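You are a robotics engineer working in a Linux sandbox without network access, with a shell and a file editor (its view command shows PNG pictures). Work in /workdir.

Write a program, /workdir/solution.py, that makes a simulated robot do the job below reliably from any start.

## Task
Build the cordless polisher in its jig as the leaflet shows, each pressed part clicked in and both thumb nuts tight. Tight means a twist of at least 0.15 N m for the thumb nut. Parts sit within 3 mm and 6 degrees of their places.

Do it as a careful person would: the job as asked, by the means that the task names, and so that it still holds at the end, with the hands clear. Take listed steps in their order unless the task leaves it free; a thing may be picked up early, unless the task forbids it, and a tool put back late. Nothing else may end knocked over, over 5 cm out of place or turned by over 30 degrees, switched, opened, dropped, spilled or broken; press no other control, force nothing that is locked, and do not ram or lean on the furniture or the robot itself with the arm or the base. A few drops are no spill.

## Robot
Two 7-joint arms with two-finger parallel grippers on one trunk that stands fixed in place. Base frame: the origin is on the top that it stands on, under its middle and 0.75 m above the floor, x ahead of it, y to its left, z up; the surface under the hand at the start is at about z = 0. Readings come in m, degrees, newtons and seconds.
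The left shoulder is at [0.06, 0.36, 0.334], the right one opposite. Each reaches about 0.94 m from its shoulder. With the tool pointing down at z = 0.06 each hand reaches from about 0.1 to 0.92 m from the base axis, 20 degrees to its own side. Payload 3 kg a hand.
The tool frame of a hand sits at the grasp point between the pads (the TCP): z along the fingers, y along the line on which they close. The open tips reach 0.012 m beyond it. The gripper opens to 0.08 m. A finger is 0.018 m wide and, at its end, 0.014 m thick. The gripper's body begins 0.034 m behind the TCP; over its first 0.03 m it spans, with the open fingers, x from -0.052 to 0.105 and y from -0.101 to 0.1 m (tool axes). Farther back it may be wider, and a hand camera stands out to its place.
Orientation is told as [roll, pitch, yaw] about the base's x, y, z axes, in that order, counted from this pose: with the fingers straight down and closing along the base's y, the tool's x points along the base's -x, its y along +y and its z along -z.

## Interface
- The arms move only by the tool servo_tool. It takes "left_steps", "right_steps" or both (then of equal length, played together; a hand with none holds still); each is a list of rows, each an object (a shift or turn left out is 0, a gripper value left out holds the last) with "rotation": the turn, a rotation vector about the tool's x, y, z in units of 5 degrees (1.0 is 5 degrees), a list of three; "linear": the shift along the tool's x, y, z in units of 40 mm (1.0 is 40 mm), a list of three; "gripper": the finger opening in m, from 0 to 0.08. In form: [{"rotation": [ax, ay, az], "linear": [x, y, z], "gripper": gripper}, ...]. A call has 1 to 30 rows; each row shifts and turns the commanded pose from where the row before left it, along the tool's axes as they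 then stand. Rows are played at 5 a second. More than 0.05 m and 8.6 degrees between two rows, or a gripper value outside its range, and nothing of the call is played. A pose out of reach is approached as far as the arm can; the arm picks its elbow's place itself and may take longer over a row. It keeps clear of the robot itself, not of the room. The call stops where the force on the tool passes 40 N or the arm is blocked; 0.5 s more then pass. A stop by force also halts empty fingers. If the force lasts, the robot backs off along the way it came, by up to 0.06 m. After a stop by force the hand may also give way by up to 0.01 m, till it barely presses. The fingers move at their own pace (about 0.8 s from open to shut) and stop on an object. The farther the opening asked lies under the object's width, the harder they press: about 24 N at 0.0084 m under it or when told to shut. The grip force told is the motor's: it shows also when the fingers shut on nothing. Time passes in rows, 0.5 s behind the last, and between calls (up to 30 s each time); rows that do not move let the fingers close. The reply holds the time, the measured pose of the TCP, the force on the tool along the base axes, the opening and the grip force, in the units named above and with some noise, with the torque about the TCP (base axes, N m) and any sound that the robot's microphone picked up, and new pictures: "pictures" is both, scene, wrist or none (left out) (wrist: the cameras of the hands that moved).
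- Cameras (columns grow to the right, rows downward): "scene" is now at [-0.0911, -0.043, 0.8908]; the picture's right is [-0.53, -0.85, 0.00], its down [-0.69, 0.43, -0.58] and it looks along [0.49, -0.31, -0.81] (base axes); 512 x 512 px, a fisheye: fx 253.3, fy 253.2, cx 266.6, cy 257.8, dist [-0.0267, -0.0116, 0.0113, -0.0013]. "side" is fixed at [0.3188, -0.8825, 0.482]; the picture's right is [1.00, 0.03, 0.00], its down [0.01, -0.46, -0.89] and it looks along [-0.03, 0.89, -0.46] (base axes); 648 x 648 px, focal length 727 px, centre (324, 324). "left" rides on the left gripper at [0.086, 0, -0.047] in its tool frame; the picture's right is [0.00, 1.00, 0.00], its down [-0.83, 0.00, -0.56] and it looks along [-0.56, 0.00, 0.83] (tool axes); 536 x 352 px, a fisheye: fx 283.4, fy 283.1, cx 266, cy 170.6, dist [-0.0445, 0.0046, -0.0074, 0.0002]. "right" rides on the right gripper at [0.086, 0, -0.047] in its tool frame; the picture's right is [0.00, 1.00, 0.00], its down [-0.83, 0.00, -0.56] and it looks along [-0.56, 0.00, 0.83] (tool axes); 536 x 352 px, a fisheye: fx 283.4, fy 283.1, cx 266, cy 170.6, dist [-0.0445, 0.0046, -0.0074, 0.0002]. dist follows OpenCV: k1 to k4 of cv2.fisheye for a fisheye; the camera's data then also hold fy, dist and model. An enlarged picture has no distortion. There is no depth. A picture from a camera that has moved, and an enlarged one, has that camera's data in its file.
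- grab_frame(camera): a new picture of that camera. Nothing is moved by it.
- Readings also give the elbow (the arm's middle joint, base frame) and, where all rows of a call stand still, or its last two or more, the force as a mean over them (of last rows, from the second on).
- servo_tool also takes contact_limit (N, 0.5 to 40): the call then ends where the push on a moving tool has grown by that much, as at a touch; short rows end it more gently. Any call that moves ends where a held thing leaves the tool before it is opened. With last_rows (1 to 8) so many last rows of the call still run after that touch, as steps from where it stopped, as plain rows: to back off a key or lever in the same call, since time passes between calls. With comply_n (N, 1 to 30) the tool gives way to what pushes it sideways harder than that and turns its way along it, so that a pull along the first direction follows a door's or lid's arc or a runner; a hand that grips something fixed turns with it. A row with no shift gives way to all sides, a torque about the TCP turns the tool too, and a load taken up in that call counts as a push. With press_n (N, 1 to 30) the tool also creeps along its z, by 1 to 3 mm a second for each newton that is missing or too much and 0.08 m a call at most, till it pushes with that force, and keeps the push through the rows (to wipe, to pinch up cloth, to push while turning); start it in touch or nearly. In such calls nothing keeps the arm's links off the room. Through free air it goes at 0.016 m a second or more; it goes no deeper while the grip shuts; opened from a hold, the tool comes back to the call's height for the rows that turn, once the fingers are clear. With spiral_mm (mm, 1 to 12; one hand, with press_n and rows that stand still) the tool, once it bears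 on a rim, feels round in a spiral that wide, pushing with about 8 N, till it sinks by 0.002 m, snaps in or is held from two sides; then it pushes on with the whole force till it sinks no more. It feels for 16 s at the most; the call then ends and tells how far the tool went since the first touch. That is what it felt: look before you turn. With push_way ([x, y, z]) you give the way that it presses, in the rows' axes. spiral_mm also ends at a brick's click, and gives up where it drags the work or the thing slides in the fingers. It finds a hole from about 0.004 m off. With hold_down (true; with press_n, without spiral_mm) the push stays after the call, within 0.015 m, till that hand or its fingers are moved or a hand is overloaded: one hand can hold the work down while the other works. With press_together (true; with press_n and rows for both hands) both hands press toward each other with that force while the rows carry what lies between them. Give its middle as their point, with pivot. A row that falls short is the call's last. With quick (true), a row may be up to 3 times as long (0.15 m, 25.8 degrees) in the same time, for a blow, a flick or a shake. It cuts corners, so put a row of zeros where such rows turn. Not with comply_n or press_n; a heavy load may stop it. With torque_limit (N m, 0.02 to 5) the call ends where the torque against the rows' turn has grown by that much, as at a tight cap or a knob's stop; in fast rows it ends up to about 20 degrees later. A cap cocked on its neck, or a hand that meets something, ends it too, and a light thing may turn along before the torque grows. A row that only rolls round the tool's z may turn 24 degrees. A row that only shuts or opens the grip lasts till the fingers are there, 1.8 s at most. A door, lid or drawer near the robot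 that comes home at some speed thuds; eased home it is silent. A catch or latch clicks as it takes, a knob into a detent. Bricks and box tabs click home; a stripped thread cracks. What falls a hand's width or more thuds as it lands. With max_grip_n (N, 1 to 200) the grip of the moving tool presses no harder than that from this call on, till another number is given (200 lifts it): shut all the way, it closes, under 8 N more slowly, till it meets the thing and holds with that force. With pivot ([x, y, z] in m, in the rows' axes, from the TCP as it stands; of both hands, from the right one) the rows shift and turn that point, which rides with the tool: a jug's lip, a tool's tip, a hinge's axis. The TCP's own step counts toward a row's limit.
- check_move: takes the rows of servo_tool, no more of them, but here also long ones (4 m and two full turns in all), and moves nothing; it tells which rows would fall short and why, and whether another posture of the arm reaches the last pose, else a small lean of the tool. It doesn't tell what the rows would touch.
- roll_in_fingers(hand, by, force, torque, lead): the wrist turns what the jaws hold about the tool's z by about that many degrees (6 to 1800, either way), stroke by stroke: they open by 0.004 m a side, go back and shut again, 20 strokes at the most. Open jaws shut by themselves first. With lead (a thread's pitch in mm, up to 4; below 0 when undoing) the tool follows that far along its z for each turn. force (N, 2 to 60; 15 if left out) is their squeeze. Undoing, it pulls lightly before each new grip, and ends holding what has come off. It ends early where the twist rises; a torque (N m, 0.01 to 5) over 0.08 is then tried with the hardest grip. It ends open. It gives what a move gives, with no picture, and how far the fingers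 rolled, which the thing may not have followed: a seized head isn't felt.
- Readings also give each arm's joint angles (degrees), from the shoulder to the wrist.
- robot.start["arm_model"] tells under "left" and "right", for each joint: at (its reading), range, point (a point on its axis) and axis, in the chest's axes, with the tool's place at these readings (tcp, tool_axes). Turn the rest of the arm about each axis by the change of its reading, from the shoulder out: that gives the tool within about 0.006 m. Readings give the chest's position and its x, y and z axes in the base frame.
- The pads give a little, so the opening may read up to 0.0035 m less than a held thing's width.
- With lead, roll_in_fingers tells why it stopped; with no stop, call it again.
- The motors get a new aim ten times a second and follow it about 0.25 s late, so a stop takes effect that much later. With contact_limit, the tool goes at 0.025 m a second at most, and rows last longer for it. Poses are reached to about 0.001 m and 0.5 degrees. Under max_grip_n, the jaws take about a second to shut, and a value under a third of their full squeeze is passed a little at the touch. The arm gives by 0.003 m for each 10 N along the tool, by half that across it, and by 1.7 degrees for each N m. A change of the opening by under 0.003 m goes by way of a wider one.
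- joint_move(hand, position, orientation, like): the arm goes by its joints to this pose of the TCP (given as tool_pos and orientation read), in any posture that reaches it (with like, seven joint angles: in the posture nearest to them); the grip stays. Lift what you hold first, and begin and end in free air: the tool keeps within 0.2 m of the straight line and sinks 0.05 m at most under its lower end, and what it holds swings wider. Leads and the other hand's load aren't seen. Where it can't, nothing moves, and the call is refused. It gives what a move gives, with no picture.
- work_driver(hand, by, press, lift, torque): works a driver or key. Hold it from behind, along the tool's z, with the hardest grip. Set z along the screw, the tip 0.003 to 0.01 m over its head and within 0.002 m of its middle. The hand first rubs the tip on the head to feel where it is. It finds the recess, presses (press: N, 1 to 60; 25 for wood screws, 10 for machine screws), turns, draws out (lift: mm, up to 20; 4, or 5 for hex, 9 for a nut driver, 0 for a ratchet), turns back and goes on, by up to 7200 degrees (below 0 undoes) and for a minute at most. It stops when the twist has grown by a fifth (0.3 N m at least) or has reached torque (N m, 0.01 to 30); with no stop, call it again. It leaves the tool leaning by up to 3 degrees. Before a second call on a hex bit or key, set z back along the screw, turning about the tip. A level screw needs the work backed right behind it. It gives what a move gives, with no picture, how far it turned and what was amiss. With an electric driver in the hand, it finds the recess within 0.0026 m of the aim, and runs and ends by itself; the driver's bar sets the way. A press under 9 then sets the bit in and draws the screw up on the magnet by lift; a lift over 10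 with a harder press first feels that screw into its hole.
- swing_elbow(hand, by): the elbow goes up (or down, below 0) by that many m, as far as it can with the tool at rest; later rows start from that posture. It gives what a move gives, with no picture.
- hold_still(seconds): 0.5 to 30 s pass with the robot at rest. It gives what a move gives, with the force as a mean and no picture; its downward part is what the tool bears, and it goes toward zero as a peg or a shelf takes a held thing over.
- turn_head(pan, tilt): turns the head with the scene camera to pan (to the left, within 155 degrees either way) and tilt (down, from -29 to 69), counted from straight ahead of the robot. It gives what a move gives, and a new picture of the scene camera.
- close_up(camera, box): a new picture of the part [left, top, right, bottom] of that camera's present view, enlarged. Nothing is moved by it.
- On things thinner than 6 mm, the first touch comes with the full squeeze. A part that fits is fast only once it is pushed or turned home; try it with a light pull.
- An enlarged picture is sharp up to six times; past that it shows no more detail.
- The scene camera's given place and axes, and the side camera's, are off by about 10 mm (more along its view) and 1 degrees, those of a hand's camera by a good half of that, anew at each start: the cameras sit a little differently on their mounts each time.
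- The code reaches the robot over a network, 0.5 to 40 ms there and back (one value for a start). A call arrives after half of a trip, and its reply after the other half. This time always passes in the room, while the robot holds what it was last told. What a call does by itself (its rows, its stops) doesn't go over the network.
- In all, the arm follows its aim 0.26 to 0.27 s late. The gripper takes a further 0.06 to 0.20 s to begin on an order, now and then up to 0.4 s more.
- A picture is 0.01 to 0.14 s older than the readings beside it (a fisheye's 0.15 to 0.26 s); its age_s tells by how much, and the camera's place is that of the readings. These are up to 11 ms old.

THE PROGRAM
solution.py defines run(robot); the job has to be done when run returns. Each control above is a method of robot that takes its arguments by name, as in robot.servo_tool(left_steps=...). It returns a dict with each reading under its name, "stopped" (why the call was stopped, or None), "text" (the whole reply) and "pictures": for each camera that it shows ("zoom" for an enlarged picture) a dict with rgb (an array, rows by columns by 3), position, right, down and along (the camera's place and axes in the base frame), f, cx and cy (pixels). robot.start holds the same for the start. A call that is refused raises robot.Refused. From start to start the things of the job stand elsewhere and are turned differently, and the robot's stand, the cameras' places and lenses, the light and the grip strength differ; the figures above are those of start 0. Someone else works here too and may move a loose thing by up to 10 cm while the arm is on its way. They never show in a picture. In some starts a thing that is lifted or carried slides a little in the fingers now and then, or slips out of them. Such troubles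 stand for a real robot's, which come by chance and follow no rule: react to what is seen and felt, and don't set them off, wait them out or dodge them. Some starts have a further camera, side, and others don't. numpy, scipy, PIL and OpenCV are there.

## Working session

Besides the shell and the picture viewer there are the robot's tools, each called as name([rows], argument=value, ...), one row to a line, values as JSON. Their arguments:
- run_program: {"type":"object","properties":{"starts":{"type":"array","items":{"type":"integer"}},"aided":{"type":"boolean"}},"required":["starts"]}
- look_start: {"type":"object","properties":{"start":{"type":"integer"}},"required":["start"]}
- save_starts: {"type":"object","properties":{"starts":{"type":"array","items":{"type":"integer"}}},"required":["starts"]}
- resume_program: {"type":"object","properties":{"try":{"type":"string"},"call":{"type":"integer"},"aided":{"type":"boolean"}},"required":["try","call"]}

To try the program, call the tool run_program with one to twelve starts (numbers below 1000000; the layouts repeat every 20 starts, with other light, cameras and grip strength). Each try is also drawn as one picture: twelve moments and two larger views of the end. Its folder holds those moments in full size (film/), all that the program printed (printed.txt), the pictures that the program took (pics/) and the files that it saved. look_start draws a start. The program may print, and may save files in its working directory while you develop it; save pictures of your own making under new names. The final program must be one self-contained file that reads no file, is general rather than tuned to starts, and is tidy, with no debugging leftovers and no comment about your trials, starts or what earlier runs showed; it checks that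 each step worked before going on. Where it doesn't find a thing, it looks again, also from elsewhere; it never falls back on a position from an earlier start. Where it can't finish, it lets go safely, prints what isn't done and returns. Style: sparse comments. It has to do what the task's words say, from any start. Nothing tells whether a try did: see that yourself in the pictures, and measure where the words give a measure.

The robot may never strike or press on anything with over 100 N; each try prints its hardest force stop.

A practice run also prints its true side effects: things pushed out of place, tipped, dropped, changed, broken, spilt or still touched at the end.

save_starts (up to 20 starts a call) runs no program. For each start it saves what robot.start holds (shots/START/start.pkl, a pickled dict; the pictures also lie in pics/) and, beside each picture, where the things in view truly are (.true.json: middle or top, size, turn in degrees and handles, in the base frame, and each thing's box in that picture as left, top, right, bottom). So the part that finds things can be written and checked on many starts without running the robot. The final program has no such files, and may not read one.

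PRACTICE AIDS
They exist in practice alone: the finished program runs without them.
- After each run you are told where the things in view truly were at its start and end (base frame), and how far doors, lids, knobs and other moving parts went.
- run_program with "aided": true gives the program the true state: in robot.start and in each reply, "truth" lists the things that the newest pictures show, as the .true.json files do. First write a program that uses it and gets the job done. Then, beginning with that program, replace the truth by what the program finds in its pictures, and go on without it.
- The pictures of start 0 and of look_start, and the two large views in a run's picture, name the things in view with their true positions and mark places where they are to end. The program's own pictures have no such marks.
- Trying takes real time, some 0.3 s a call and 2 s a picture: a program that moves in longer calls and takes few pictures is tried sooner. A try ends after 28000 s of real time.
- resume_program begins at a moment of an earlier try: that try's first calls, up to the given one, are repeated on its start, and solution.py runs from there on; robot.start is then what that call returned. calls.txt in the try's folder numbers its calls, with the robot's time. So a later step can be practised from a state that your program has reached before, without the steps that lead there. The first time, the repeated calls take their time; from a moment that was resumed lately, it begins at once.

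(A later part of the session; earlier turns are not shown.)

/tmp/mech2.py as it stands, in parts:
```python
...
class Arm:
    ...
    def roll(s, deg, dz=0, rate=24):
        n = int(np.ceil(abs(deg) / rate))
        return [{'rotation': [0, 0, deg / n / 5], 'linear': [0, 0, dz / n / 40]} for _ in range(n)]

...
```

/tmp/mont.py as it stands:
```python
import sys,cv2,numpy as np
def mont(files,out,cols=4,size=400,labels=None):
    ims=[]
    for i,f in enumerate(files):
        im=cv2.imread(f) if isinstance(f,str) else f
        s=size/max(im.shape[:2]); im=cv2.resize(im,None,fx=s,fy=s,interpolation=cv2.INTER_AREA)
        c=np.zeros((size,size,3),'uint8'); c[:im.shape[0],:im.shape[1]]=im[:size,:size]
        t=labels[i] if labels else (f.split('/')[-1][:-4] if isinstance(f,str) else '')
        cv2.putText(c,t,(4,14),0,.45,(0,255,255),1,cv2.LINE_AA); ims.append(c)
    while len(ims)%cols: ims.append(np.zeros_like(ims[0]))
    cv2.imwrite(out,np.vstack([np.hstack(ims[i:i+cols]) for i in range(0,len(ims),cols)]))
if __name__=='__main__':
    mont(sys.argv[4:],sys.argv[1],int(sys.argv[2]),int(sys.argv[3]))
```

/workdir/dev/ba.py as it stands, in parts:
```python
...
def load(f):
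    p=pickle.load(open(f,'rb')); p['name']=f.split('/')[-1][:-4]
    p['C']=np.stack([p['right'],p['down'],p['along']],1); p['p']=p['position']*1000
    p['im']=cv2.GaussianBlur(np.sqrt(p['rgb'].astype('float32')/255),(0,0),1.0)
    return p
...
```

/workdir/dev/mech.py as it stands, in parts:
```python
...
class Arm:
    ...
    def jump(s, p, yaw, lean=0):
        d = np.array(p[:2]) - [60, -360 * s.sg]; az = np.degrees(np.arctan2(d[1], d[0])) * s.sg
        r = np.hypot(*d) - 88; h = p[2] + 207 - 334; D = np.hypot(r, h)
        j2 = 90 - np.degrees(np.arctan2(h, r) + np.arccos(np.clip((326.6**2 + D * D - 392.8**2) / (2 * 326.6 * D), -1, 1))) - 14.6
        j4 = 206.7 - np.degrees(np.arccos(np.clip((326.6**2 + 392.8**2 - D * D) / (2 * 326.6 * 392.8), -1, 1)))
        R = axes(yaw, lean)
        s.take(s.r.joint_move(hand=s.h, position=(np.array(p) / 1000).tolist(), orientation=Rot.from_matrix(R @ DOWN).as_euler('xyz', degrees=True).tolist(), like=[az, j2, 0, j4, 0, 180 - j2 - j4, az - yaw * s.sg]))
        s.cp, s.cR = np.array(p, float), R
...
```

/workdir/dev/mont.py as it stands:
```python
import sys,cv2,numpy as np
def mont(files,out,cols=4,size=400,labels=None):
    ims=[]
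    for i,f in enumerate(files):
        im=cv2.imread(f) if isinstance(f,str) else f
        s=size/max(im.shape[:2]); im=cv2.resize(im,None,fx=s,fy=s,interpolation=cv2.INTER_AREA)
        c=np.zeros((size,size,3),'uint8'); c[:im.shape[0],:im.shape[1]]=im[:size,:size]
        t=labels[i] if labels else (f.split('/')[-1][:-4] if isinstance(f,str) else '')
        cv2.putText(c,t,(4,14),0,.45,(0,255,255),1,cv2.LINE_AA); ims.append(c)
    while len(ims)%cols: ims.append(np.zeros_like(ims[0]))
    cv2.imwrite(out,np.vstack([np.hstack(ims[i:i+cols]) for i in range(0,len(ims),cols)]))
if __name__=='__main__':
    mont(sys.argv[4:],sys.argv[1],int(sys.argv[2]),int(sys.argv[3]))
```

View /tmp/a.png

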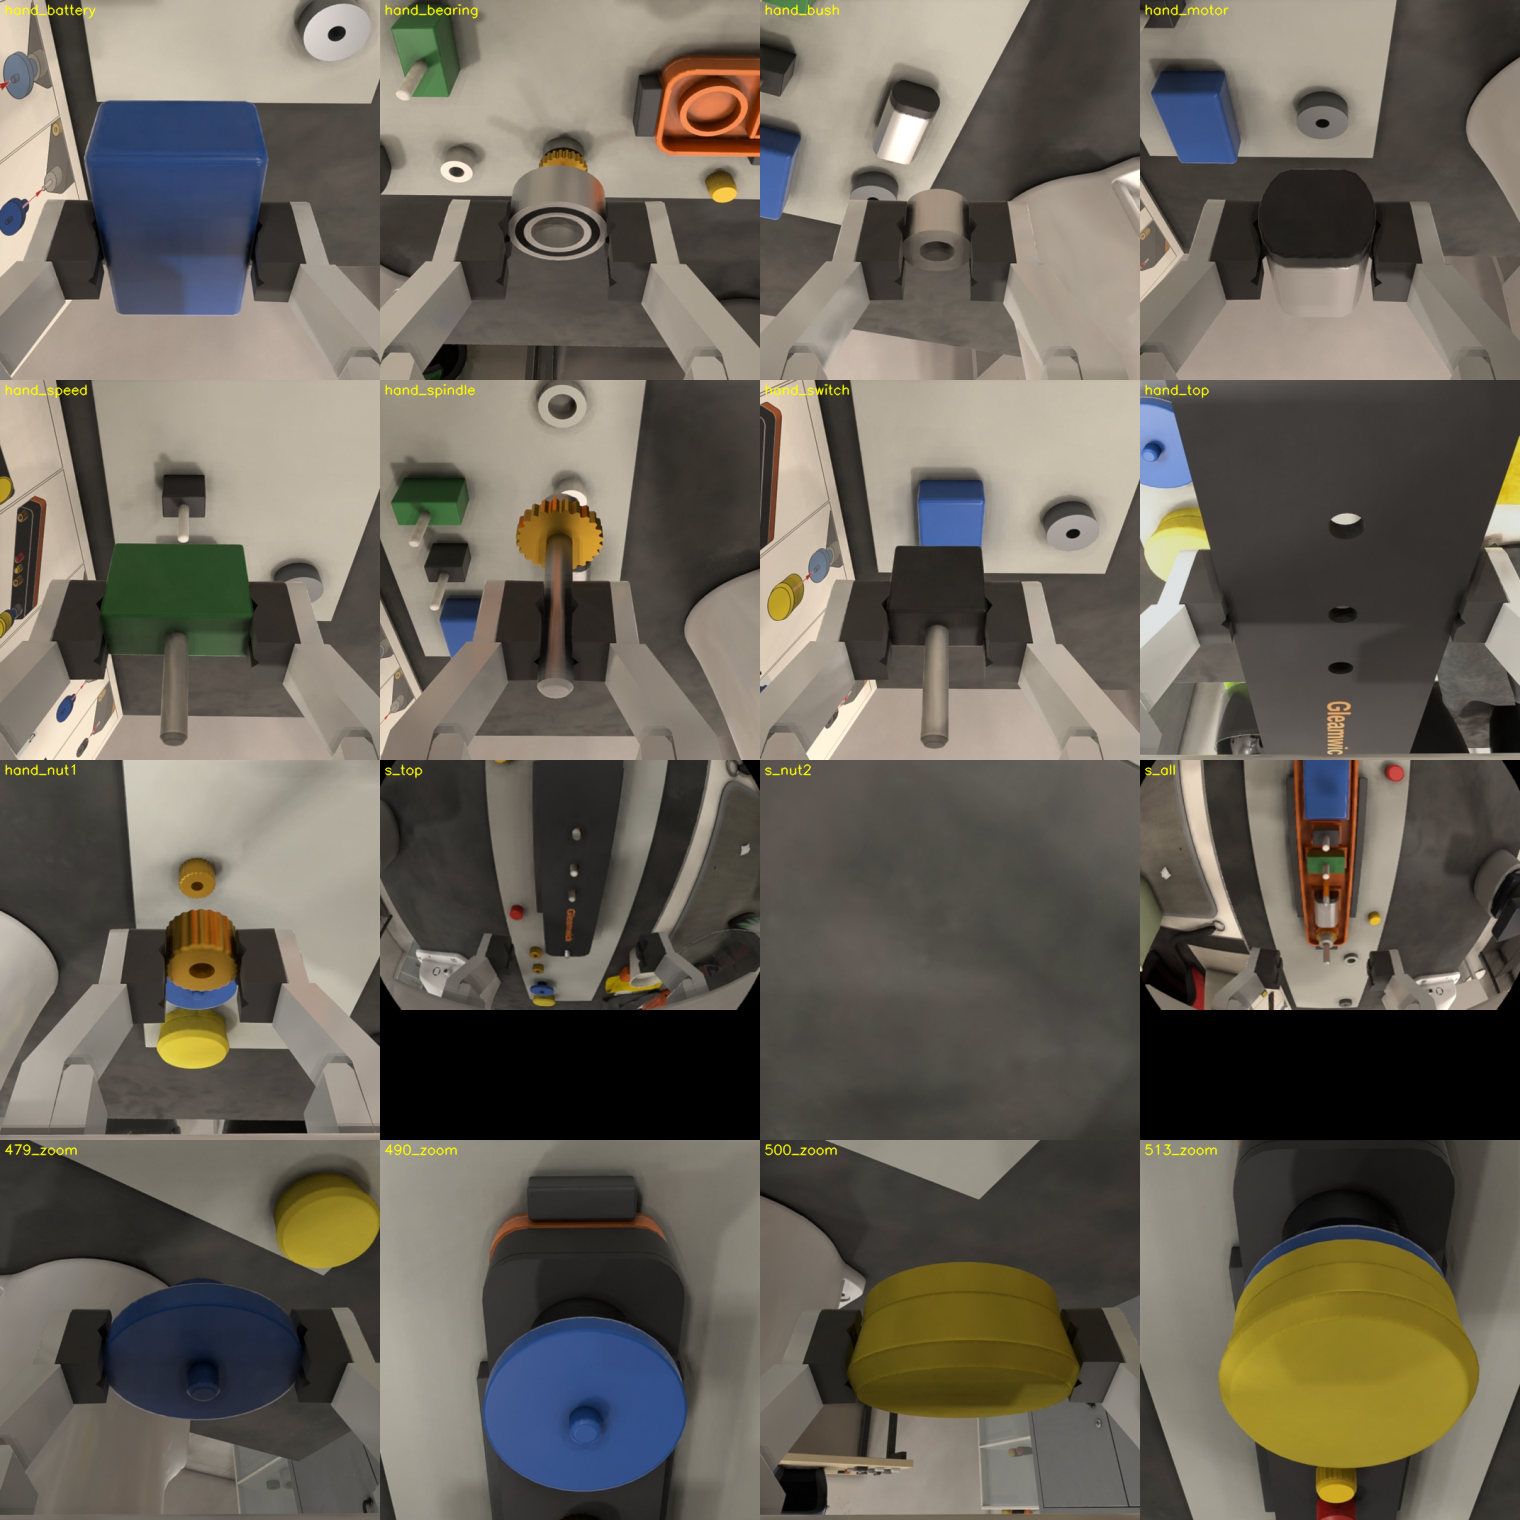

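```bash
cd /workdir; cat > dev/p1_vision.py <<'E'
"""Builds the cordless polisher. Lengths are in mm and angles in degrees, in the base frame."""
from itertools import permutations

import cv2
import numpy as np
from scipy.spatial.transform import Rotation as Rot

UP = np.array([0.0, 0.0, 1.0])
DOWN = np.diag([-1.0, 1.0, -1.0])
CAMERA_AT = np.array([86.0, 0.0, -47.0])
CAMERA_AXES = np.array([[0, 1, 0], [-0.8262, 0, -0.5633], [-0.5633, 0, 0.8262]]).T


# ---------------------------------------------------------------- geometry

def rot(axes, angles):
    return Rot.from_euler(axes, angles, degrees=True).as_matrix()


def pose(position, axes=np.eye(3)):
    T = np.eye(4)
    T[:3, :3], T[:3, 3] = axes, position
    return T


def flat(position, yaw=0.0):
    return pose(position, rot('z', yaw))


def apply(T, points):
    return np.asarray(points, float) @ T[:3, :3].T + T[:3, 3]


def heading(T):
    return np.degrees(np.arctan2(T[1, 0], T[0, 0]))


def nudged(T, x, axes=np.eye(3)):
    turn = Rot.from_rotvec(axes @ np.radians(x[3:6])).as_matrix()
    return pose(T[:3, 3] + axes @ x[:3], turn @ T[:3, :3])


def wrap(angle, period=360):
    return (angle + period / 2) % period - period / 2


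def outline(length, width, corner, z, u=0.0):
    """A rounded rectangle, counter-clockwise."""
    a = np.radians(np.linspace(0, 90, 13) + np.arange(0, 360, 90)[:, None])
    mid = np.array([[1, 1], [-1, 1], [-1, -1], [1, -1]]) * [length / 2 - corner, width / 2 - corner]
    x, y = mid[:, :1] + corner * np.cos(a), mid[:, 1:] + corner * np.sin(a)
    return np.c_[x.ravel() + u, y.ravel(), np.full(a.size, float(z))]


def circle(radius, z, u=0.0):
    return outline(2 * radius, 2 * radius, radius, z, u)


def lathe(*profile, u=0.0):
    return np.vstack([circle(r, z, u) for r, z in profile])


def block(length, width, height, corner, fillet):
    levels = [(fillet, 0), (0.3 * fillet, 0.3 * fillet), (0, fillet)]
    levels += [(inset, height - z) for inset, z in levels]
    return np.vstack([outline(length - 2 * i, width - 2 * i, max(corner - i, 0.01), z) for i, z in levels])


def trace(loop, step=None, count=None, measure=None):
    """Evenly spaced points and directions along a closed line."""
    measure = loop if measure is None else measure
    lengths = np.linalg.norm(np.roll(measure, -1, 0) - measure, axis=1)
    ends = np.cumsum(lengths)
    count = count or max(20, int(ends[-1] / step))
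    at = (np.arange(count) + 0.5) * ends[-1] / count
    i = np.searchsorted(ends, at)
    side = (np.roll(loop, -1, 0) - loop)[i]
    points = loop[i] + side * (1 - (ends[i] - at) / lengths[i])[:, None]
    return np.c_[points, side / np.linalg.norm(side, axis=1)[:, None]]


def fill(length, width, z, u=0.0, step=2.0):
    x, y = (np.linspace(-s / 2, s / 2, int(s / step) + 2) for s in (length, width))
    return np.array([[a + u, b, z] for a in x for b in y])


def band(inner, outer, z):
    return np.vstack([trace(circle(r, z), count=24)[:, :3] for r in np.linspace(inner, outer, 3)])


# ---------------------------------------------------------------- what things look like

class Shape:
    """Convex solids give silhouettes, lines are sharp edges, rims and face serve the coarse search."""

    def __init__(self, solids=(), lines=(), rims=(), face=None, colour=None, period=0, tint=None):
        self.solids, self.face, self.colour, self.period, self.tint = solids, face, colour, period, tint
        step = 3.0 if tint is not None else 1.5
        self.lines = np.vstack([trace(line, step) for line in lines] + [np.zeros((0, 6))])
        self.rims = [trace(rim, 1.0) for rim in rims]

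    def edges(self, view, T):
        found = [self.lines]
        for solid in self.solids:
            uv = view.project(apply(T, solid))
            hull = cv2.convexHull(uv.astype(np.float32), returnPoints=False)[:, 0]
            count = int(np.clip(np.ptp(solid, axis=0).sum() * 1.3, 40, 200))
            found.append(trace(solid[hull], count=count, measure=uv[hull]))
        return np.vstack(found)


POCKETS = {'motor': (63, 44, 28), 'speed': (0, 18, 36), 'switch': (-27, 16, 24), 'battery': (-78, 68, 38)}
SPINDLE_U, STUD_US = 110.0, (31.2, -124.0)
HOLES = [(SPINDLE_U, 4.5), (STUD_US[0], 3.6), (0.0, 3.5), (-27.0, 3.5), (STUD_US[1], 3.6)]
RIM_Z, FLOOR_Z, LID_Z = 13.0, 4.0, 37.0


def housing_shape():
    """The wall tops of the lower shell; each line has its brighter side on the left."""
    lines = [outline(274, 56, 14, RIM_Z), outline(268, 50, 11, RIM_Z)[::-1],
             circle(16.5, 10, SPINDLE_U), circle(13.25, 10, SPINDLE_U)[::-1]]
    for u, length, width in POCKETS.values():
        lines += [outline(length + 5.7, width + 5.7, 0.1, 11, u),
                  outline(length + 0.85, width + 0.85, 0.1, 11, u)[::-1]]
    return Shape(lines=lines, period=360, tint=np.array([1.0, 0.0, -0.4]))


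def motor_solids():
    a = np.radians(np.arange(0, 360, 7.5))

    def rings(radius, *us):
        return np.vstack([np.c_[a * 0 + u, radius * np.cos(a), np.clip(11 + radius * np.sin(a), 0, 22)] for u in us])
    return [rings(14, -22, 22)], rings(4, 22, 32)


def stem(bottom):
    return lathe((2.8, bottom), (2.8, 42.3), (2.1, 43))


HOUSING = housing_shape()
HOLE = Shape(rims=[circle(3.7, 24)], face=band(0.5, 2.2, 24), colour='black')
SHAPES = {
    'bearing': Shape([lathe((13, 0), (13, 11))], [circle(r, 11) for r in (11, 8.8, 6.9)],
                     [circle(r, 11) for r in (13, 11, 8.8, 6.9)], band(7.5, 12.5, 11), 'grey'),
    'spindle': Shape([lathe((4, 16), (4, 57), (3, 58))], [], [circle(12.6, 16), circle(3.8, 57.5)],
                     band(6, 11, 16), 'brass'),
    'bush': Shape([lathe((9, 0), (9, 12))], [circle(4.4, 12), circle(9, 12)], [circle(9, 12), circle(4.4, 12)],
                  band(5.3, 8.2, 12), 'white'),
    'motor': Shape(motor_solids()[0], [], [outline(44, 26, 2, 17)], fill(34, 14, 22, 3), 'grey', 360),
    'switch': Shape([block(16, 24, 20, 0.8, 0.8), stem(20)], [], [outline(16, 24, 0.8, 19.7)],
                    fill(13, 21, 20), 'black', 180),
    'speed': Shape([block(18, 36, 22, 0.8, 0.8), stem(22)], [], [outline(18, 36, 0.8, 21.7)],
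                   fill(15, 33, 22), 'green', 180),
    'battery': Shape([block(68, 38, 20, 2, 2)], [], [outline(67.5, 37.5, 2, 19.2)],
                     fill(64, 34, 20, step=4), 'blue', 180),
    'lid': Shape([block(274, 56, 24, 14, 0.5)], [circle(r, 24, u) for u, r in HOLES], [],
                 fill(250, 44, 24, step=10), 'black', 360),
    'nut': Shape([lathe((9.7, 0), (9.7, 11.5), (9.2, 12))], [circle(3.2, 12)], [circle(9.5, 12), circle(3.2, 12)],
                 band(4.2, 8.5, 12), 'brass'),
    'button': Shape([lathe((8.2, 0), (8.2, 10.8), (6.8, 12))], [], [circle(8, 11)], band(1.5, 6.2, 12), 'red'),
    'wheel': Shape([lathe((7.8, 0), (7.8, 10), (6.8, 11))], [], [circle(7.5, 10.5)], band(1.5, 6, 11), 'yellow'),
    'ring': Shape([lathe((16, 0), (16, 12))], [circle(4.3, 12), circle(16, 12)], [circle(16, 12), circle(4.3, 12)],
                  band(6, 14.5, 12), 'grey'),
    'plate': Shape([lathe((25, 15), (25, 20), (24.3, 21))], [], [circle(25, 20)], band(8, 23, 21), 'blue'),
    'pad': Shape([lathe((25, 0), (25, 8), (28, 18), (25.5, 22))], [], [circle(27.5, 19)], band(5, 24, 22), 'yellow'),
}
HUES = {'red': (0, 14), 'orange': (21, 10), 'brass': (40, 14), 'yellow': (50, 12), 'green': (125, 35),
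        'blue': (220, 25)}


def likeness(rgb, colour):
    """How well colours (1 = the mat) match a named colour, from 0 to 1."""
    hue, saturation, value = np.moveaxis(cv2.cvtColor(rgb.astype(np.float32), cv2.COLOR_RGB2HSV), -1, 0)
    if colour in HUES:
        middle, spread = HUES[colour]
        return np.clip((saturation - 0.12) / 0.25, 0, 1) * np.clip(2 - abs(wrap(hue - middle)) / spread * 1.3, 0, 1)
    plain = np.clip((0.42 - saturation * np.minimum(1, value / 0.4)) / 0.2, 0, 1)
    if colour == 'black':
        return plain * np.clip((0.85 - value) / 0.3, 0, 1)
    return plain * np.clip((value - 0.6) / 0.4, 0, 1) if colour == 'white' else plain


# ---------------------------------------------------------------- pictures

def sample(image, uv):
    uv = np.clip(uv, -5, 5000).astype(np.float32)
    return cv2.remap(image, uv[..., 0], uv[..., 1], cv2.INTER_LINEAR, borderMode=cv2.BORDER_REPLICATE)


def to_pixels(lens, d):
    x, y, z = d[..., 0], d[..., 1], d[..., 2]
    if lens.get('model') == 'fisheye':
        r = np.hypot(x, y) + 1e-9
        t = np.arctan2(r, z)
        scale = t * (1 + sum(k * t ** (2 * i + 2) for i, k in enumerate(lens['dist']))) / r
    else:
        scale = 1 / np.maximum(z, 1.0)
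    return np.stack([lens['cx'] + lens['f'] * scale * x, lens['cy'] + lens.get('fy', lens['f']) * scale * y], -1)


class View:
    """A picture with its camera. `mount` corrects the camera's place and axes, `white` is the mat's colour."""

    def __init__(self, picture, tcp=None, mount=np.zeros(6), white=None):
        self.lens = picture
        axes = Rot.from_matrix(np.stack([picture[k] for k in ('right', 'down', 'along')], 1)).as_matrix()
        self.tool = None if tcp is None else pose(tcp, axes @ CAMERA_AXES.T)
        self.given = pose(np.array(picture['position']) * 1000 if tcp is None else apply(self.tool, CAMERA_AT), axes)
        self.remount(mount)
        self.white = white
        self.image = cv2.GaussianBlur(np.sqrt(picture['rgb'].astype(np.float32) / 255), (0, 0), 1.0)
        self.noise = float(np.median(np.linalg.norm(np.diff(self.image, axis=1), axis=2)))

    def remount(self, mount):
        self.camera = nudged(self.given, mount, self.given[:3, :3])

    def project(self, points):
        return to_pixels(self.lens, (points - self.camera[:3, 3]) @ self.camera[:3, :3])

    def holds(self, uv, margin=2):
        return ((uv > margin) & (uv < np.array(self.image.shape[1::-1]) - 1 - margin)).all(-1)

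    def scale(self, point):
        return self.lens['f'] / max((point - self.camera[:3, 3]) @ self.camera[:3, 2], 20)

    def colours(self, points):
        uv = self.project(points)
        uv = uv[self.holds(uv)]
        return sample(self.image, uv[None])[0] ** 2 if len(uv) else np.zeros((0, 3))

    def share(self, points, colour):
        rgb = self.colours(points)
        return float(likeness(rgb[None] / self.white, colour).mean()) if len(rgb) else 0.0

    def plan(self, corner, size, z, density):
        """The picture laid flat on the plane at height z, and where it has data."""
        x, y = np.meshgrid(corner[0] + np.arange(size) / density, corner[1] + np.arange(size) / density)
        uv = self.project(np.stack([x, y, np.full_like(x, z)], -1))
        blur = 0.4 * self.scale(np.r_[corner + size / density / 2, z]) / density
        image = cv2.GaussianBlur(self.image, (0, 0), min(blur, 4)) if blur > 1 else self.image
        return sample(image, uv), self.holds(uv).astype(np.float32)


# ---------------------------------------------------------------- fitting shapes to edges

class Match:
    """For each edge point of a shape, the nearest picture edge across it."""

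    def __init__(self, view, shape, T, reach):
        edges = shape.edges(view, T)
        self.view, self.scale = view, view.scale(T[:3, 3] + 10 * T[:3, 2])
        reach = max(reach * self.scale, 2.0)
        uv = view.project(apply(T, edges[:, :3]))
        inside = view.holds(uv, reach + 2)
        self.seen = inside.mean()
        self.points, uv = edges[inside, :3], uv[inside]
        along = view.project(apply(T, self.points + 0.1 * edges[inside, 3:])) - uv
        along /= np.linalg.norm(along, axis=1, keepdims=True) + 1e-12
        self.normal = along[:, ::-1] * [1, -1]
        self.target, self.weight = uv, np.zeros(len(uv))
        if not len(uv):
            return
        s = np.arange(-np.ceil(reach) - 1, np.ceil(reach) + 1.01, 0.5)
        line = uv[:, None] + s[None, :, None] * self.normal[:, None]
        strip = sum(sample(view.image, line + k * along[:, None]) for k in (-2, 0, 2)) / 3
        slope, s = strip[:, 2:] - strip[:, :-2], s[1:-1]
        slope = np.linalg.norm(slope, axis=2) if shape.tint is None else slope @ shape.tint
        a, b, c = slope[:, :-2], slope[:, 1:-1], slope[:, 2:]
        merit = ((b >= a) & (b > c)) * np.sqrt(np.maximum(b, 0)) * np.exp(-0.5 * (s[1:-1] / (0.6 * reach)) ** 2)
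        best = np.arange(len(uv)), merit.argmax(1)
        a, b, c = a[best], b[best], c[best]
        shift = s[1:-1][best[1]] + 0.25 * (a - c) / np.minimum(a - 2 * b + c, -1e-9)
        self.weight = (merit[best] > 0) * np.clip(b / (2 * view.noise + 0.003) - 0.7, 0, 1)
        self.target = uv + np.where(self.weight > 0, shift, 0)[:, None] * self.normal

    def errors(self, T):
        """Distances from the edges, in units of what a good fit may leave."""
        off = ((self.view.project(apply(T, self.points)) - self.target) * self.normal).sum(1)
        return off / np.hypot(0.5, 0.12 * self.scale)

    def support(self, T):
        return self.weight * np.clip(2.5 - abs(self.errors(T)), 0, 1)


def solve(errors, weights, x, spread, soft):
    """A few robust Gauss-Newton steps; `spread` is how far each parameter is expected to lie from zero."""
    free = np.flatnonzero(spread)
    prior = np.diag(1.0 / np.asarray(spread, float)[free] ** 2)
    x = x.copy()
    for _ in range(3):
        e = errors(x)
        J = np.stack([(errors(x + 0.01 * np.eye(len(x))[i]) - e) / 0.01 for i in free], 1)
        w = weights / (1 + (e / soft) ** 2)
        x[free] -= np.linalg.solve(J.T @ (J * w[:, None]) + prior, J.T @ (w * e) + prior @ x[free])
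    return x


def fit(views, shape, T, spread, reaches=(2.5, 1.8, 1.2, 0.8, 0.5, 0.5), axes=np.eye(3)):
    """Moves a shape onto the edges in the views. Gives its pose and the share of its edges that were found."""
    x = np.zeros(6)
    for reach in reaches:
        matches = [Match(view, shape, nudged(T, x, axes), reach) for view in views]
        if max(m.seen for m in matches) < 0.15:
            return T, 0.0
        x = solve(lambda x: np.concatenate([m.errors(nudged(T, x, axes)) for m in matches]),
                  np.concatenate([m.weight for m in matches]), x, spread, 1 + 2 * (reach - 0.5))
    T = nudged(T, x, axes)
    return T, float(np.concatenate([m.support(T) for m in matches]).mean())


def calibrate(views, poses):
    """Finds a hand camera's mount together with the housing, from the housing's pose in each single view."""
    T = flat(np.mean([p[:3, 3] for p in poses], 0), heading(poses[0]))
    x, spread = np.zeros(12), [6, 6, 6, 0.8, 0.8, 0.8, 50, 50, 8, 0, 0, 20]
    for reach in (0.8, 1.5, 1.0, 0.7, 0.5, 0.5):
        matches = [Match(view, HOUSING, p, reach) for view, p in zip(views, poses)]

        def errors(x):
            for view in views:
                view.remount(x[:6])
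            return np.concatenate([m.errors(nudged(T, x[6:])) for m in matches])
        for soft in (1000, 5, 1) if not x.any() else (1,):
            x = solve(errors, np.concatenate([m.weight for m in matches]), x, spread, soft)
        errors(x)
        poses = [nudged(T, x[6:])] * len(views)
    return x[:6], poses[0], [float(m.support(poses[0]).mean()) for m in matches]


# ---------------------------------------------------------------- searching

def stamp(points, values, yaw, density, half):
    kernel = np.zeros((2 * half + 1, 2 * half + 1), np.float32)
    i, j = np.round(points[:, :2] @ rot('z', yaw)[:2, :2].T * density).astype(int).T + half
    np.add.at(kernel, (j, i), values)
    return kernel


def peaks(score, count, apart):
    tops = score == cv2.dilate(score, np.ones((apart, apart), np.uint8))
    j, i = np.nonzero(tops & (score > 0))
    order = np.argsort(-score[j, i])[:count]
    return zip(j[order], i[order])


def scan(view, shape, middle, reach, count=4, density=1.5):
    """Likely poses of a part standing within reach of `middle`, at that height, best first."""
    radius = max(np.hypot(*rim[:, :2].T).max() for rim in shape.rims)
    half, size = int(radius * density) + 2, int(2 * (reach + radius) * density)
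    corner = middle[:2] - size / density / 2
    fields = {}
    for z in {rim[0, 2] for rim in shape.rims}:
        image, valid = view.plan(corner, size, middle[2] + z, density)
        gx, gy = (cv2.Sobel(image, -1, *d, scale=0.125) for d in ((1, 0), (0, 1)))
        gain = valid / ((gx * gx + gy * gy).sum(2) + 0.02 ** 2)
        fields[z] = (gy * gy - gx * gx).sum(2) * gain, -2 * (gx * gy).sum(2) * gain
    image, valid = view.plan(corner, size, middle[2] + shape.face[0, 2], density)
    colour = likeness(image ** 2 / view.white, shape.colour) * valid
    yaws = np.arange(0, 180, min(10, 110 / radius)) if shape.period else [0.0]
    best, best_yaw = np.zeros((size, size), np.float32), np.zeros((size, size))

    def gather(field, points, values, yaw):
        return cv2.filter2D(field, -1, stamp(points, values, yaw, density, half), borderType=cv2.BORDER_CONSTANT)
    for yaw in yaws:
        score = 0
        for z, (cos, sin) in fields.items():
            rims = [rim for rim in shape.rims if rim[0, 2] == z]
            weight = np.concatenate([np.full(len(rim), 1 / len(rim) / len(shape.rims)) for rim in rims])
            rims = np.vstack(rims)
            twice = 2 * (np.arctan2(rims[:, 4], rims[:, 3]) + np.radians(yaw))
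            score = score + gather(cos, rims, weight * np.cos(twice), yaw) + gather(sin, rims, weight * np.sin(twice), yaw)
        score *= 0.15 + gather(colour, shape.face, 1 / len(shape.face), yaw)
        best_yaw[score > best] = yaw
        best = np.maximum(best, score)
    return [flat(np.r_[corner + np.array([i, j]) / density, middle[2]], best_yaw[j, i])
            for j, i in peaks(best, count, 9)]


def lid_guesses(view, middle, reach):
    """Poses of the top shell that put its holes on dark spots."""
    spots = np.array([T[:3, 3] for T in scan(view, HOLE, middle, reach + 130, 14)]).reshape(-1, 3)
    holes = np.array([[u, 0, 0] for u, _ in HOLES])
    guesses = []
    for a, b in permutations(spots, 2):
        for i, j in ((0, 1), (1, 2), (2, 3), (1, 3), (3, 4)):
            span = holes[i, 0] - holes[j, 0]
            if abs(np.linalg.norm(a - b) - span) < 1 + 0.04 * span:
                way = (a - b) / np.linalg.norm(a - b)
                T = flat((a + b - way * (holes[i, 0] + holes[j, 0])) / 2, np.degrees(np.arctan2(way[1], way[0])))
                off = np.linalg.norm(apply(T, holes)[:, None] - spots, axis=2).min(1)
                guesses.append((np.clip(1.3 - off / 4, 0, 1).sum() + view.share(apply(T, SHAPES['lid'].face), 'black'), T))
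    return [T for _, T in sorted(guesses, key=lambda g: -g[0])[:4]]


def appearance(view, kind, T):
    """How well the colours at a pose suit a part."""
    shape = SHAPES[kind]
    suit = min(1.0, view.share(apply(T, shape.face), shape.colour) / 0.5)
    if kind == 'motor':
        suit *= 0.5 + 0.5 * view.share(apply(T, fill(2, 12, 22, -19.5)), 'black') - \
            0.4 * view.share(apply(T, fill(2, 12, 22, 19.5)), 'black')
    return suit


def find(view, kind, middle, reach):
    """Candidates for a part near `middle` as (merit, pose), best first."""
    shape = SHAPES[kind]
    guesses = lid_guesses(view, middle, reach) if kind == 'lid' else scan(view, shape, middle, reach)
    if kind == 'motor':
        guesses += [T @ flat([0, 0, 0], 180) for T in guesses]
    found = []
    for T in guesses:
        T, support = fit([view], shape, T, [5, 5, 0, 0, 0, 8 if shape.period else 0])
        seen = Match(view, shape, T, 0.5).seen
        found.append((support * appearance(view, kind, T) * min(1, seen / (0.5 if kind == 'lid' else 0.95)), T))
    return sorted(found, key=lambda f: -f[0])


def find_housing(view, guess, reach=35, density=1.2):
    """The housing's pose in one view of a hand camera, trying both ends, and how well it fits."""
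    size, half = int(2 * (145 + reach) * density), int(145 * density)
    corner = guess[:2, 3] - size / density / 2
    lines, tries = HOUSING.lines, []
    for dz in (-12, -6, 0, 6, 12):
        image, valid = view.plan(corner, size, guess[2, 3] + 12 + dz, density)
        gx, gy = (np.tanh(cv2.Sobel((image @ HOUSING.tint).astype(np.float32), -1, *d) * 4) * valid
                  for d in ((1, 0), (0, 1)))
        for yaw in heading(guess) + np.r_[-4.5:4.6:1.5, 175.5:184.6:1.5]:
            tx, ty = (lines[:, 3:5] @ rot('z', yaw)[:2, :2].T).T
            score = sum(cv2.matchTemplate(g, stamp(lines, v, yaw, density, half), cv2.TM_CCORR)
                        for g, v in ((gx, -ty), (gy, tx)))
            _, top, _, at = cv2.minMaxLoc(score)
            tries.append((top, flat(np.r_[corner + (np.array(at) + half) / density, guess[2, 3] + dz], yaw)))
    fits = [fit([view], HOUSING, T, [5, 5, 8, 1, 1, 3], (1.8, 1.5, 1.2, 0.8, 0.5))
            for _, T in sorted(tries, key=lambda t: -t[0])[:3]]
    return max(fits, key=lambda f: f[1])


def spot_housing(view):
    """The rough pose of the long orange shell in a head picture, or None."""
    corner, density = np.array([0.0, -500.0]), 0.5
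    image, valid = view.plan(corner, 500, 17, density)
    rgb = image ** 2
    mask = (likeness(rgb / np.median(rgb, axis=(0, 1)) * np.median(rgb), 'orange') * valid > 0.75).astype(np.uint8)
    mask = cv2.morphologyEx(mask, cv2.MORPH_CLOSE, np.ones((3, 3), np.uint8))
    found = []
    for contour in cv2.findContours(mask, cv2.RETR_EXTERNAL, cv2.CHAIN_APPROX_SIMPLE)[0]:
        middle, sides, angle = cv2.minAreaRect(contour)
        misfit = abs(max(sides) / density - 278) / 40 + abs(min(sides) / density - 62) / 25
        if misfit < 1.3 and cv2.contourArea(contour) > 0.65 * sides[0] * sides[1]:
            found.append((misfit, flat(np.r_[corner + np.array(middle) / density, 5], angle + 90 * (sides[0] < sides[1]))))
    return min(found, key=lambda f: f[0])[1] if found else None
E
cat > dev/tv.py <<'E'
import sys,glob,pickle,time; sys.path.insert(0,'/workdir/dev')
from p1_vision import *
from mont import mont
np.set_printoptions(suppress=True,precision=2,linewidth=200)
def ld(f,mount=np.zeros(6),white=None):
    p=pickle.load(open(f,'rb')); t=p.get('tcp'); 
    if t is not None and abs(t).max()<5: t=t*1000
    v=View(p,t,mount,white); v.name=f.split('/')[-1][:-4]; return v
def desc(T): return f"{T[:3,3]} {heading(T):.2f}"
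def draw(v,shape,T,im=None,crop=False):
    im=v.lens['rgb'][...,::-1].copy() if im is None else im
    m=Match(v,shape,T,.5); s=m.support(T); uv=v.project(apply(T,m.points)); k=1
    if crop and len(uv):
        c=(uv.min(0)+uv.max(0))/2; h=np.ptp(uv,axis=0).max()/2+12; k=268/h
        im=cv2.warpAffine(im,np.array([[k,0,268-k*c[0]],[0,k,268-k*c[1]]]),(536,536),flags=cv2.INTER_CUBIC); uv=(uv-c)*k+268
    for u,w in zip(uv,s): cv2.circle(im,(int(u[0]*16),int(u[1]*16)),24 if crop else 16,(0,255,0) if w>.5 else (255,0,255),-1,cv2.LINE_AA,4)
    return im
TRUE=dict(bearing=(307,155),spindle=(232,155),bush=(227,215),motor=(227,280),ring=(227,355),speed=(307,215),switch=(307,270),battery=(302,355),wheel=(209,60),button=(209,-120),nut=(227,-210),nut2=(227,-265),plate=(230,-345),pad=(230,-430),lid=(316,-327))
E
cat > /tmp/t1.py <<'E'
import sys; sys.path.insert(0,'/workdir/dev')
from tv import *
for s in range(1,9):
    T=spot_housing(ld(f'runs/011_start{s}/head.pkl')); print(s,None if T is None else desc(T))
out={}
for h in 'RL':
    V=[ld(f) for f in sorted(glob.glob(f'runs/006_start0/{h}_sh*.pkl'))]; P=[]
    for v in V:
        t=time.time(); T,q=find_housing(v,flat([285,-15,5],-88)); P.append(T); print(v.name,desc(T),round(q,2),round(time.time()-t,1))
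    t=time.time(); m,T,q=calibrate(V,P); print(h,m,desc(T),np.array(q),time.time()-t)
    w=np.median(np.vstack([v.colours(apply(T,fill(160,6,0)+[0,s*50,0])) for v in V for s in(-1,1)]),0); print(w)
    out[h]=(m,T,w)
pickle.dump(out,open('/tmp/cal2.pkl','wb'))
E
python /tmp/t1.py
```

```text
1 [273.  -4.   5.] 90.00
2 [277.82 -29.87   5.  ] 91.25
3 [284. -49.   5.] 90.00
4 [279. -41.   5.] 90.00
5 [299.2 -49.9   5. ] 90.67
6 [286. -27.   5.] 90.00
7 [277. -26.   5.] 90.00
8 [262. -23.   5.] 90.00
R_sh_0_-0.02 [278.7  -31.44   3.92] 90.00 0.75 1.7
R_sh_0_-0.1 [278.76 -31.64   4.86] 89.79 0.77 1.5
R_sh_0_0.06 [278.23 -31.3    3.82] 89.77 0.7 1.5
R_sh_180_-0.02 [265.61 -28.8    4.52] 89.71 0.87 1.5
R_sh_180_-0.1 [265.81 -28.8    3.45] 89.81 0.84 1.3
R_sh_180_0.06 [265.3  -28.93   5.08] 89.72 0.89 1.4
R_sh_90_-0.02 [273.32 -23.7    4.61] 89.74 0.74 1.4
R_sh_90_-0.1 [273.63 -23.88   5.07] 89.78 0.76 1.6
R_sh_90_0.06 [273.1  -23.93   3.94] 89.72 0.71 1.8
R_sh_low [272.93 -23.73   6.16] 89.91 0.72 1.9
R_sh_top [273.63 -24.89   2.22] 89.59 0.72 1.8
R [ 2.05 -2.6  -4.53  0.57 -0.19 -0.42] [272.05 -30.12   5.85] 89.98 [0.74 0.75 0.72 0.85 0.84 0.87 0.67 0.76 0.73 0.68 0.7 ] 1.033250093460083
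[0.56 0.53 0.48]
L_sh_-170_-0.1 [272.42 -33.95  -2.28] 90.16 0.85 1.3
L_sh_-170_0.06 [272.87 -33.61  -2.86] 90.20 0.85 1.3
L_sh_-90_-0.1 [275.68 -30.21  -1.71] 90.21 0.75 1.3
L_sh_-90_0.06 [275.96 -29.92  -2.81] 90.16 0.66 1.2
L_sh_0_-0.1 [272.28 -26.2   -3.57] 90.14 0.72 1.3
L_sh_0_0.06 [272.85 -26.5   -2.43] 90.26 0.72 1.3
L [ -4.19   9.6  -16.09  -0.35   0.11   0.24] [272.06 -30.17  16.79] 90.04 [0.85 0.81 0.77 0.66 0.7  0.74] 0.39273905754089355
[0.48 0.47 0.43]
```

```bash
cd /workdir; cat > /tmp/t2.py <<'E'
import sys; sys.path.insert(0,'/workdir/dev')
from tv import *
C=pickle.load(open('/tmp/cal2.pkl','rb'))
m,T,w=C['L']; m=m+np.r_[-(CAMERA_AXES.T@[0,0,-1])*(T[2,3]-6),0,0,0]; C['L']=(m,T,w); print(m)
pickle.dump(C,open('/tmp/cal3.pkl','wb'))
ims=[];lab=[]
for f in sorted(glob.glob('runs/006_start0/[RL]_*_[ab].pkl')):
    h,n,ab=f.split('/')[-1][:-4].split('_'); v=ld(f,C[h][0],C[h][2]); k='lid' if n[:3]=='top' else n
    t=time.time(); c=find(v,k,np.r_[TRUE[k],6]+[3,-4,0],25)
    if not c: print(v.name,'none'); continue
    T2,q=fit([v],SHAPES[k],c[0][1],[5,5,8,0,0,5*bool(SHAPES[k].period)])
    print(f'{v.name:12s}',np.array([a for a,_ in c[:4]]),c[0][1][:2,3]-TRUE[k],round(heading(c[0][1]),1),'app %.2f'%appearance(v,k,c[0][1]),'| free',T2[:3,3]-np.r_[TRUE[k],6],round(q,2),round(time.time()-t,1))
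    ims.append(draw(v,SHAPES[k],flat(np.r_[TRUE[k],6],90),crop=True)); lab.append(v.name)
mont(ims[:16],'/tmp/a.png',4,400,lab[:16]); mont(ims[16:],'/tmp/b.png',4,400,lab[16:])
E
python /tmp/t2.py
```

```text
[-4.19  3.52 -7.18 -0.35  0.11  0.24]
L_button_a   [0.89 0.59 0.19 0.  ] [-0.05 -0.05] 0.0 app 1.00 | free [1.04 1.01 3.03] 0.97 0.1
L_button_b   [0.95 0.27 0.12 0.  ] [ 0.05 -0.73] 0.0 app 1.00 | free [0.24 1.75 1.76] 0.98 0.1
L_nut_a      [0.93 0.36 0.35 0.31] [-0.12 -0.03] 0.0 app 1.00 | free [0.41 0.52 1.54] 0.96 0.2
L_nut_b      [0.97 0.41 0.22 0.2 ] [ 0.12 -0.38] 0.0 app 1.00 | free [0.3  1.04 0.95] 0.98 0.1
L_pad_a      [0.73 0.22 0.1  0.07] [ 0.73 -0.06] 0.0 app 1.00 | free [1.47 0.4  1.  ] 0.8 0.2
L_pad_b      [0.68 0.22 0.17 0.07] [0.37 0.31] 0.0 app 1.00 | free [0.69 1.5  1.02] 0.82 0.2
L_plate_a    [0.96 0.17 0.16 0.16] [-0.35 -0.72] 0.0 app 1.00 | free [-0.09 -0.46  0.71] 0.97 0.2
L_plate_b    [0.85 0.35 0.19 0.15] [ 0.28 -0.46] 0.0 app 1.00 | free [0.47 0.96 1.19] 0.94 0.2
L_top1_a     [0.85 0.85 0.22 0.19] [-0.06 -0.38] 90.2 app 1.00 | free [ 0.09 -0.27  0.35] 0.84 0.4
L_top1_b     [0.93 0.93 0.93 0.93] [ 0.31 -0.43] 90.1 app 1.00 | free [ 0.33 -0.13  0.22] 0.93 0.3
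L_top2_a     [0.79 0.79 0.79 0.3 ] [ 0.04 -0.48] 90.1 app 1.00 | free [-0.55 -0.99 -1.26] 0.97 0.3
L_top2_b     [0.98 0.98 0.98 0.98] [ 0.18 -0.44] 90.1 app 1.00 | free [0.21 0.02 0.28] 0.98 0.3
L_top3_a     [0.76 0.76 0.62 0.11] [-0.04 -0.45] 89.8 app 1.00 | free [-0.23 -0.49 -0.42] 0.88 0.3
L_top3_b     [0.61 0.27 0.18 0.16] [  0.05 -54.58] -89.9 app 1.00 | free [  0.1  -54.1    0.45] 0.61 0.3
L_wheel_a    [0.99 0.   0.   0.  ] [0.29 0.02] 0.0 app 1.00 | free [ 0.   -0.34 -0.91] 0.96 0.1
L_wheel_b    [0.9  0.29 0.11 0.  ] [ 0.07 -0.09] 0.0 app 1.00 | free [0.38 1.88 1.38] 0.87 0.1
R_battery_a  [0.49 0.31 0.3  0.16] [-0.14 -1.26] 90.0 app 1.00 | free [-0.47 -1.05 -1.92] 0.97 1.0
R_battery_b  [0.7  0.45 0.27 0.25] [ 0.34 -0.33] 89.9 app 1.00 | free [ 0.27  1.2  -1.22] 0.96 1.1
R_bearing_a  [0.98 0.13 0.08 0.08] [-0.12 -0.16] 0.0 app 1.00 | free [-0.48  0.24 -1.12] 0.97 0.2
R_bearing_b  [0.95 0.3  0.3  0.13] [-0.22  0.01] 0.0 app 1.00 | free [-0.27  0.77 -0.45] 0.95 0.2
R_bush_a     [0.94 0.09 0.08 0.06] [ 0.18 -0.26] 0.0 app 1.00 | free [-0.14  0.1  -0.99] 0.95 0.2
R_bush_b     [0.39 0.33 0.32 0.31] [-2.81 25.36] 0.0 app 1.00 | free [-2.88 30.31 -2.72] 0.43 0.2
R_motor_a    [0.87 0.87 0.37 0.33] [ 1.58 -1.03] 89.8 app 1.00 | free [ 1.67 -1.07  0.36] 0.91 0.8
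R_motor_b    [0.66 0.41 0.32 0.15] [0.16 0.66] 90.0 app 0.95 | free [-0.2   3.09 -2.07] 0.88 0.8
R_ring_a     [0.94 0.22 0.19 0.11] [ 0.34 -0.18] 0.0 app 1.00 | free [ 0.21  0.18 -0.48] 0.95 0.2
R_ring_b     [0.99 0.23 0.21 0.16] [ 0.13 -0.07] 0.0 app 1.00 | free [ 0.09  0.4  -0.3 ] 0.99 0.2
R_speed_a    [0.93 0.34 0.2  0.16] [ 0.14 -0.51] 90.0 app 1.00 | free [-0.18 -0.21 -0.95] 0.97 0.5
R_speed_b    [0.94 0.38 0.21 0.16] [0.27 0.09] 90.3 app 1.00 | free [ 0.17  1.26 -0.9 ] 0.97 0.4
R_spindle_a  [0.99 0.47 0.4  0.39] [ 0.13 -0.18] 0.0 app 1.00 | free [-0.17  0.11 -0.76] 0.97 0.2
R_spindle_b  [0.98 0.54 0.53 0.4 ] [-0.02 -0.26] 0.0 app 1.00 | free [-0.08  0.58 -0.48] 0.97 0.2
R_switch_a   [0.75 0.34 0.33 0.29] [ 0.42 -0.25] 89.9 app 0.79 | free [ 0.01  0.14 -1.26] 0.95 0.4
R_switch_b   [0.82 0.44 0.38 0.3 ] [-0.01 -0.48] 91.5 app 1.00 | free [-0.18  1.5  -1.36] 0.88 0.3
```

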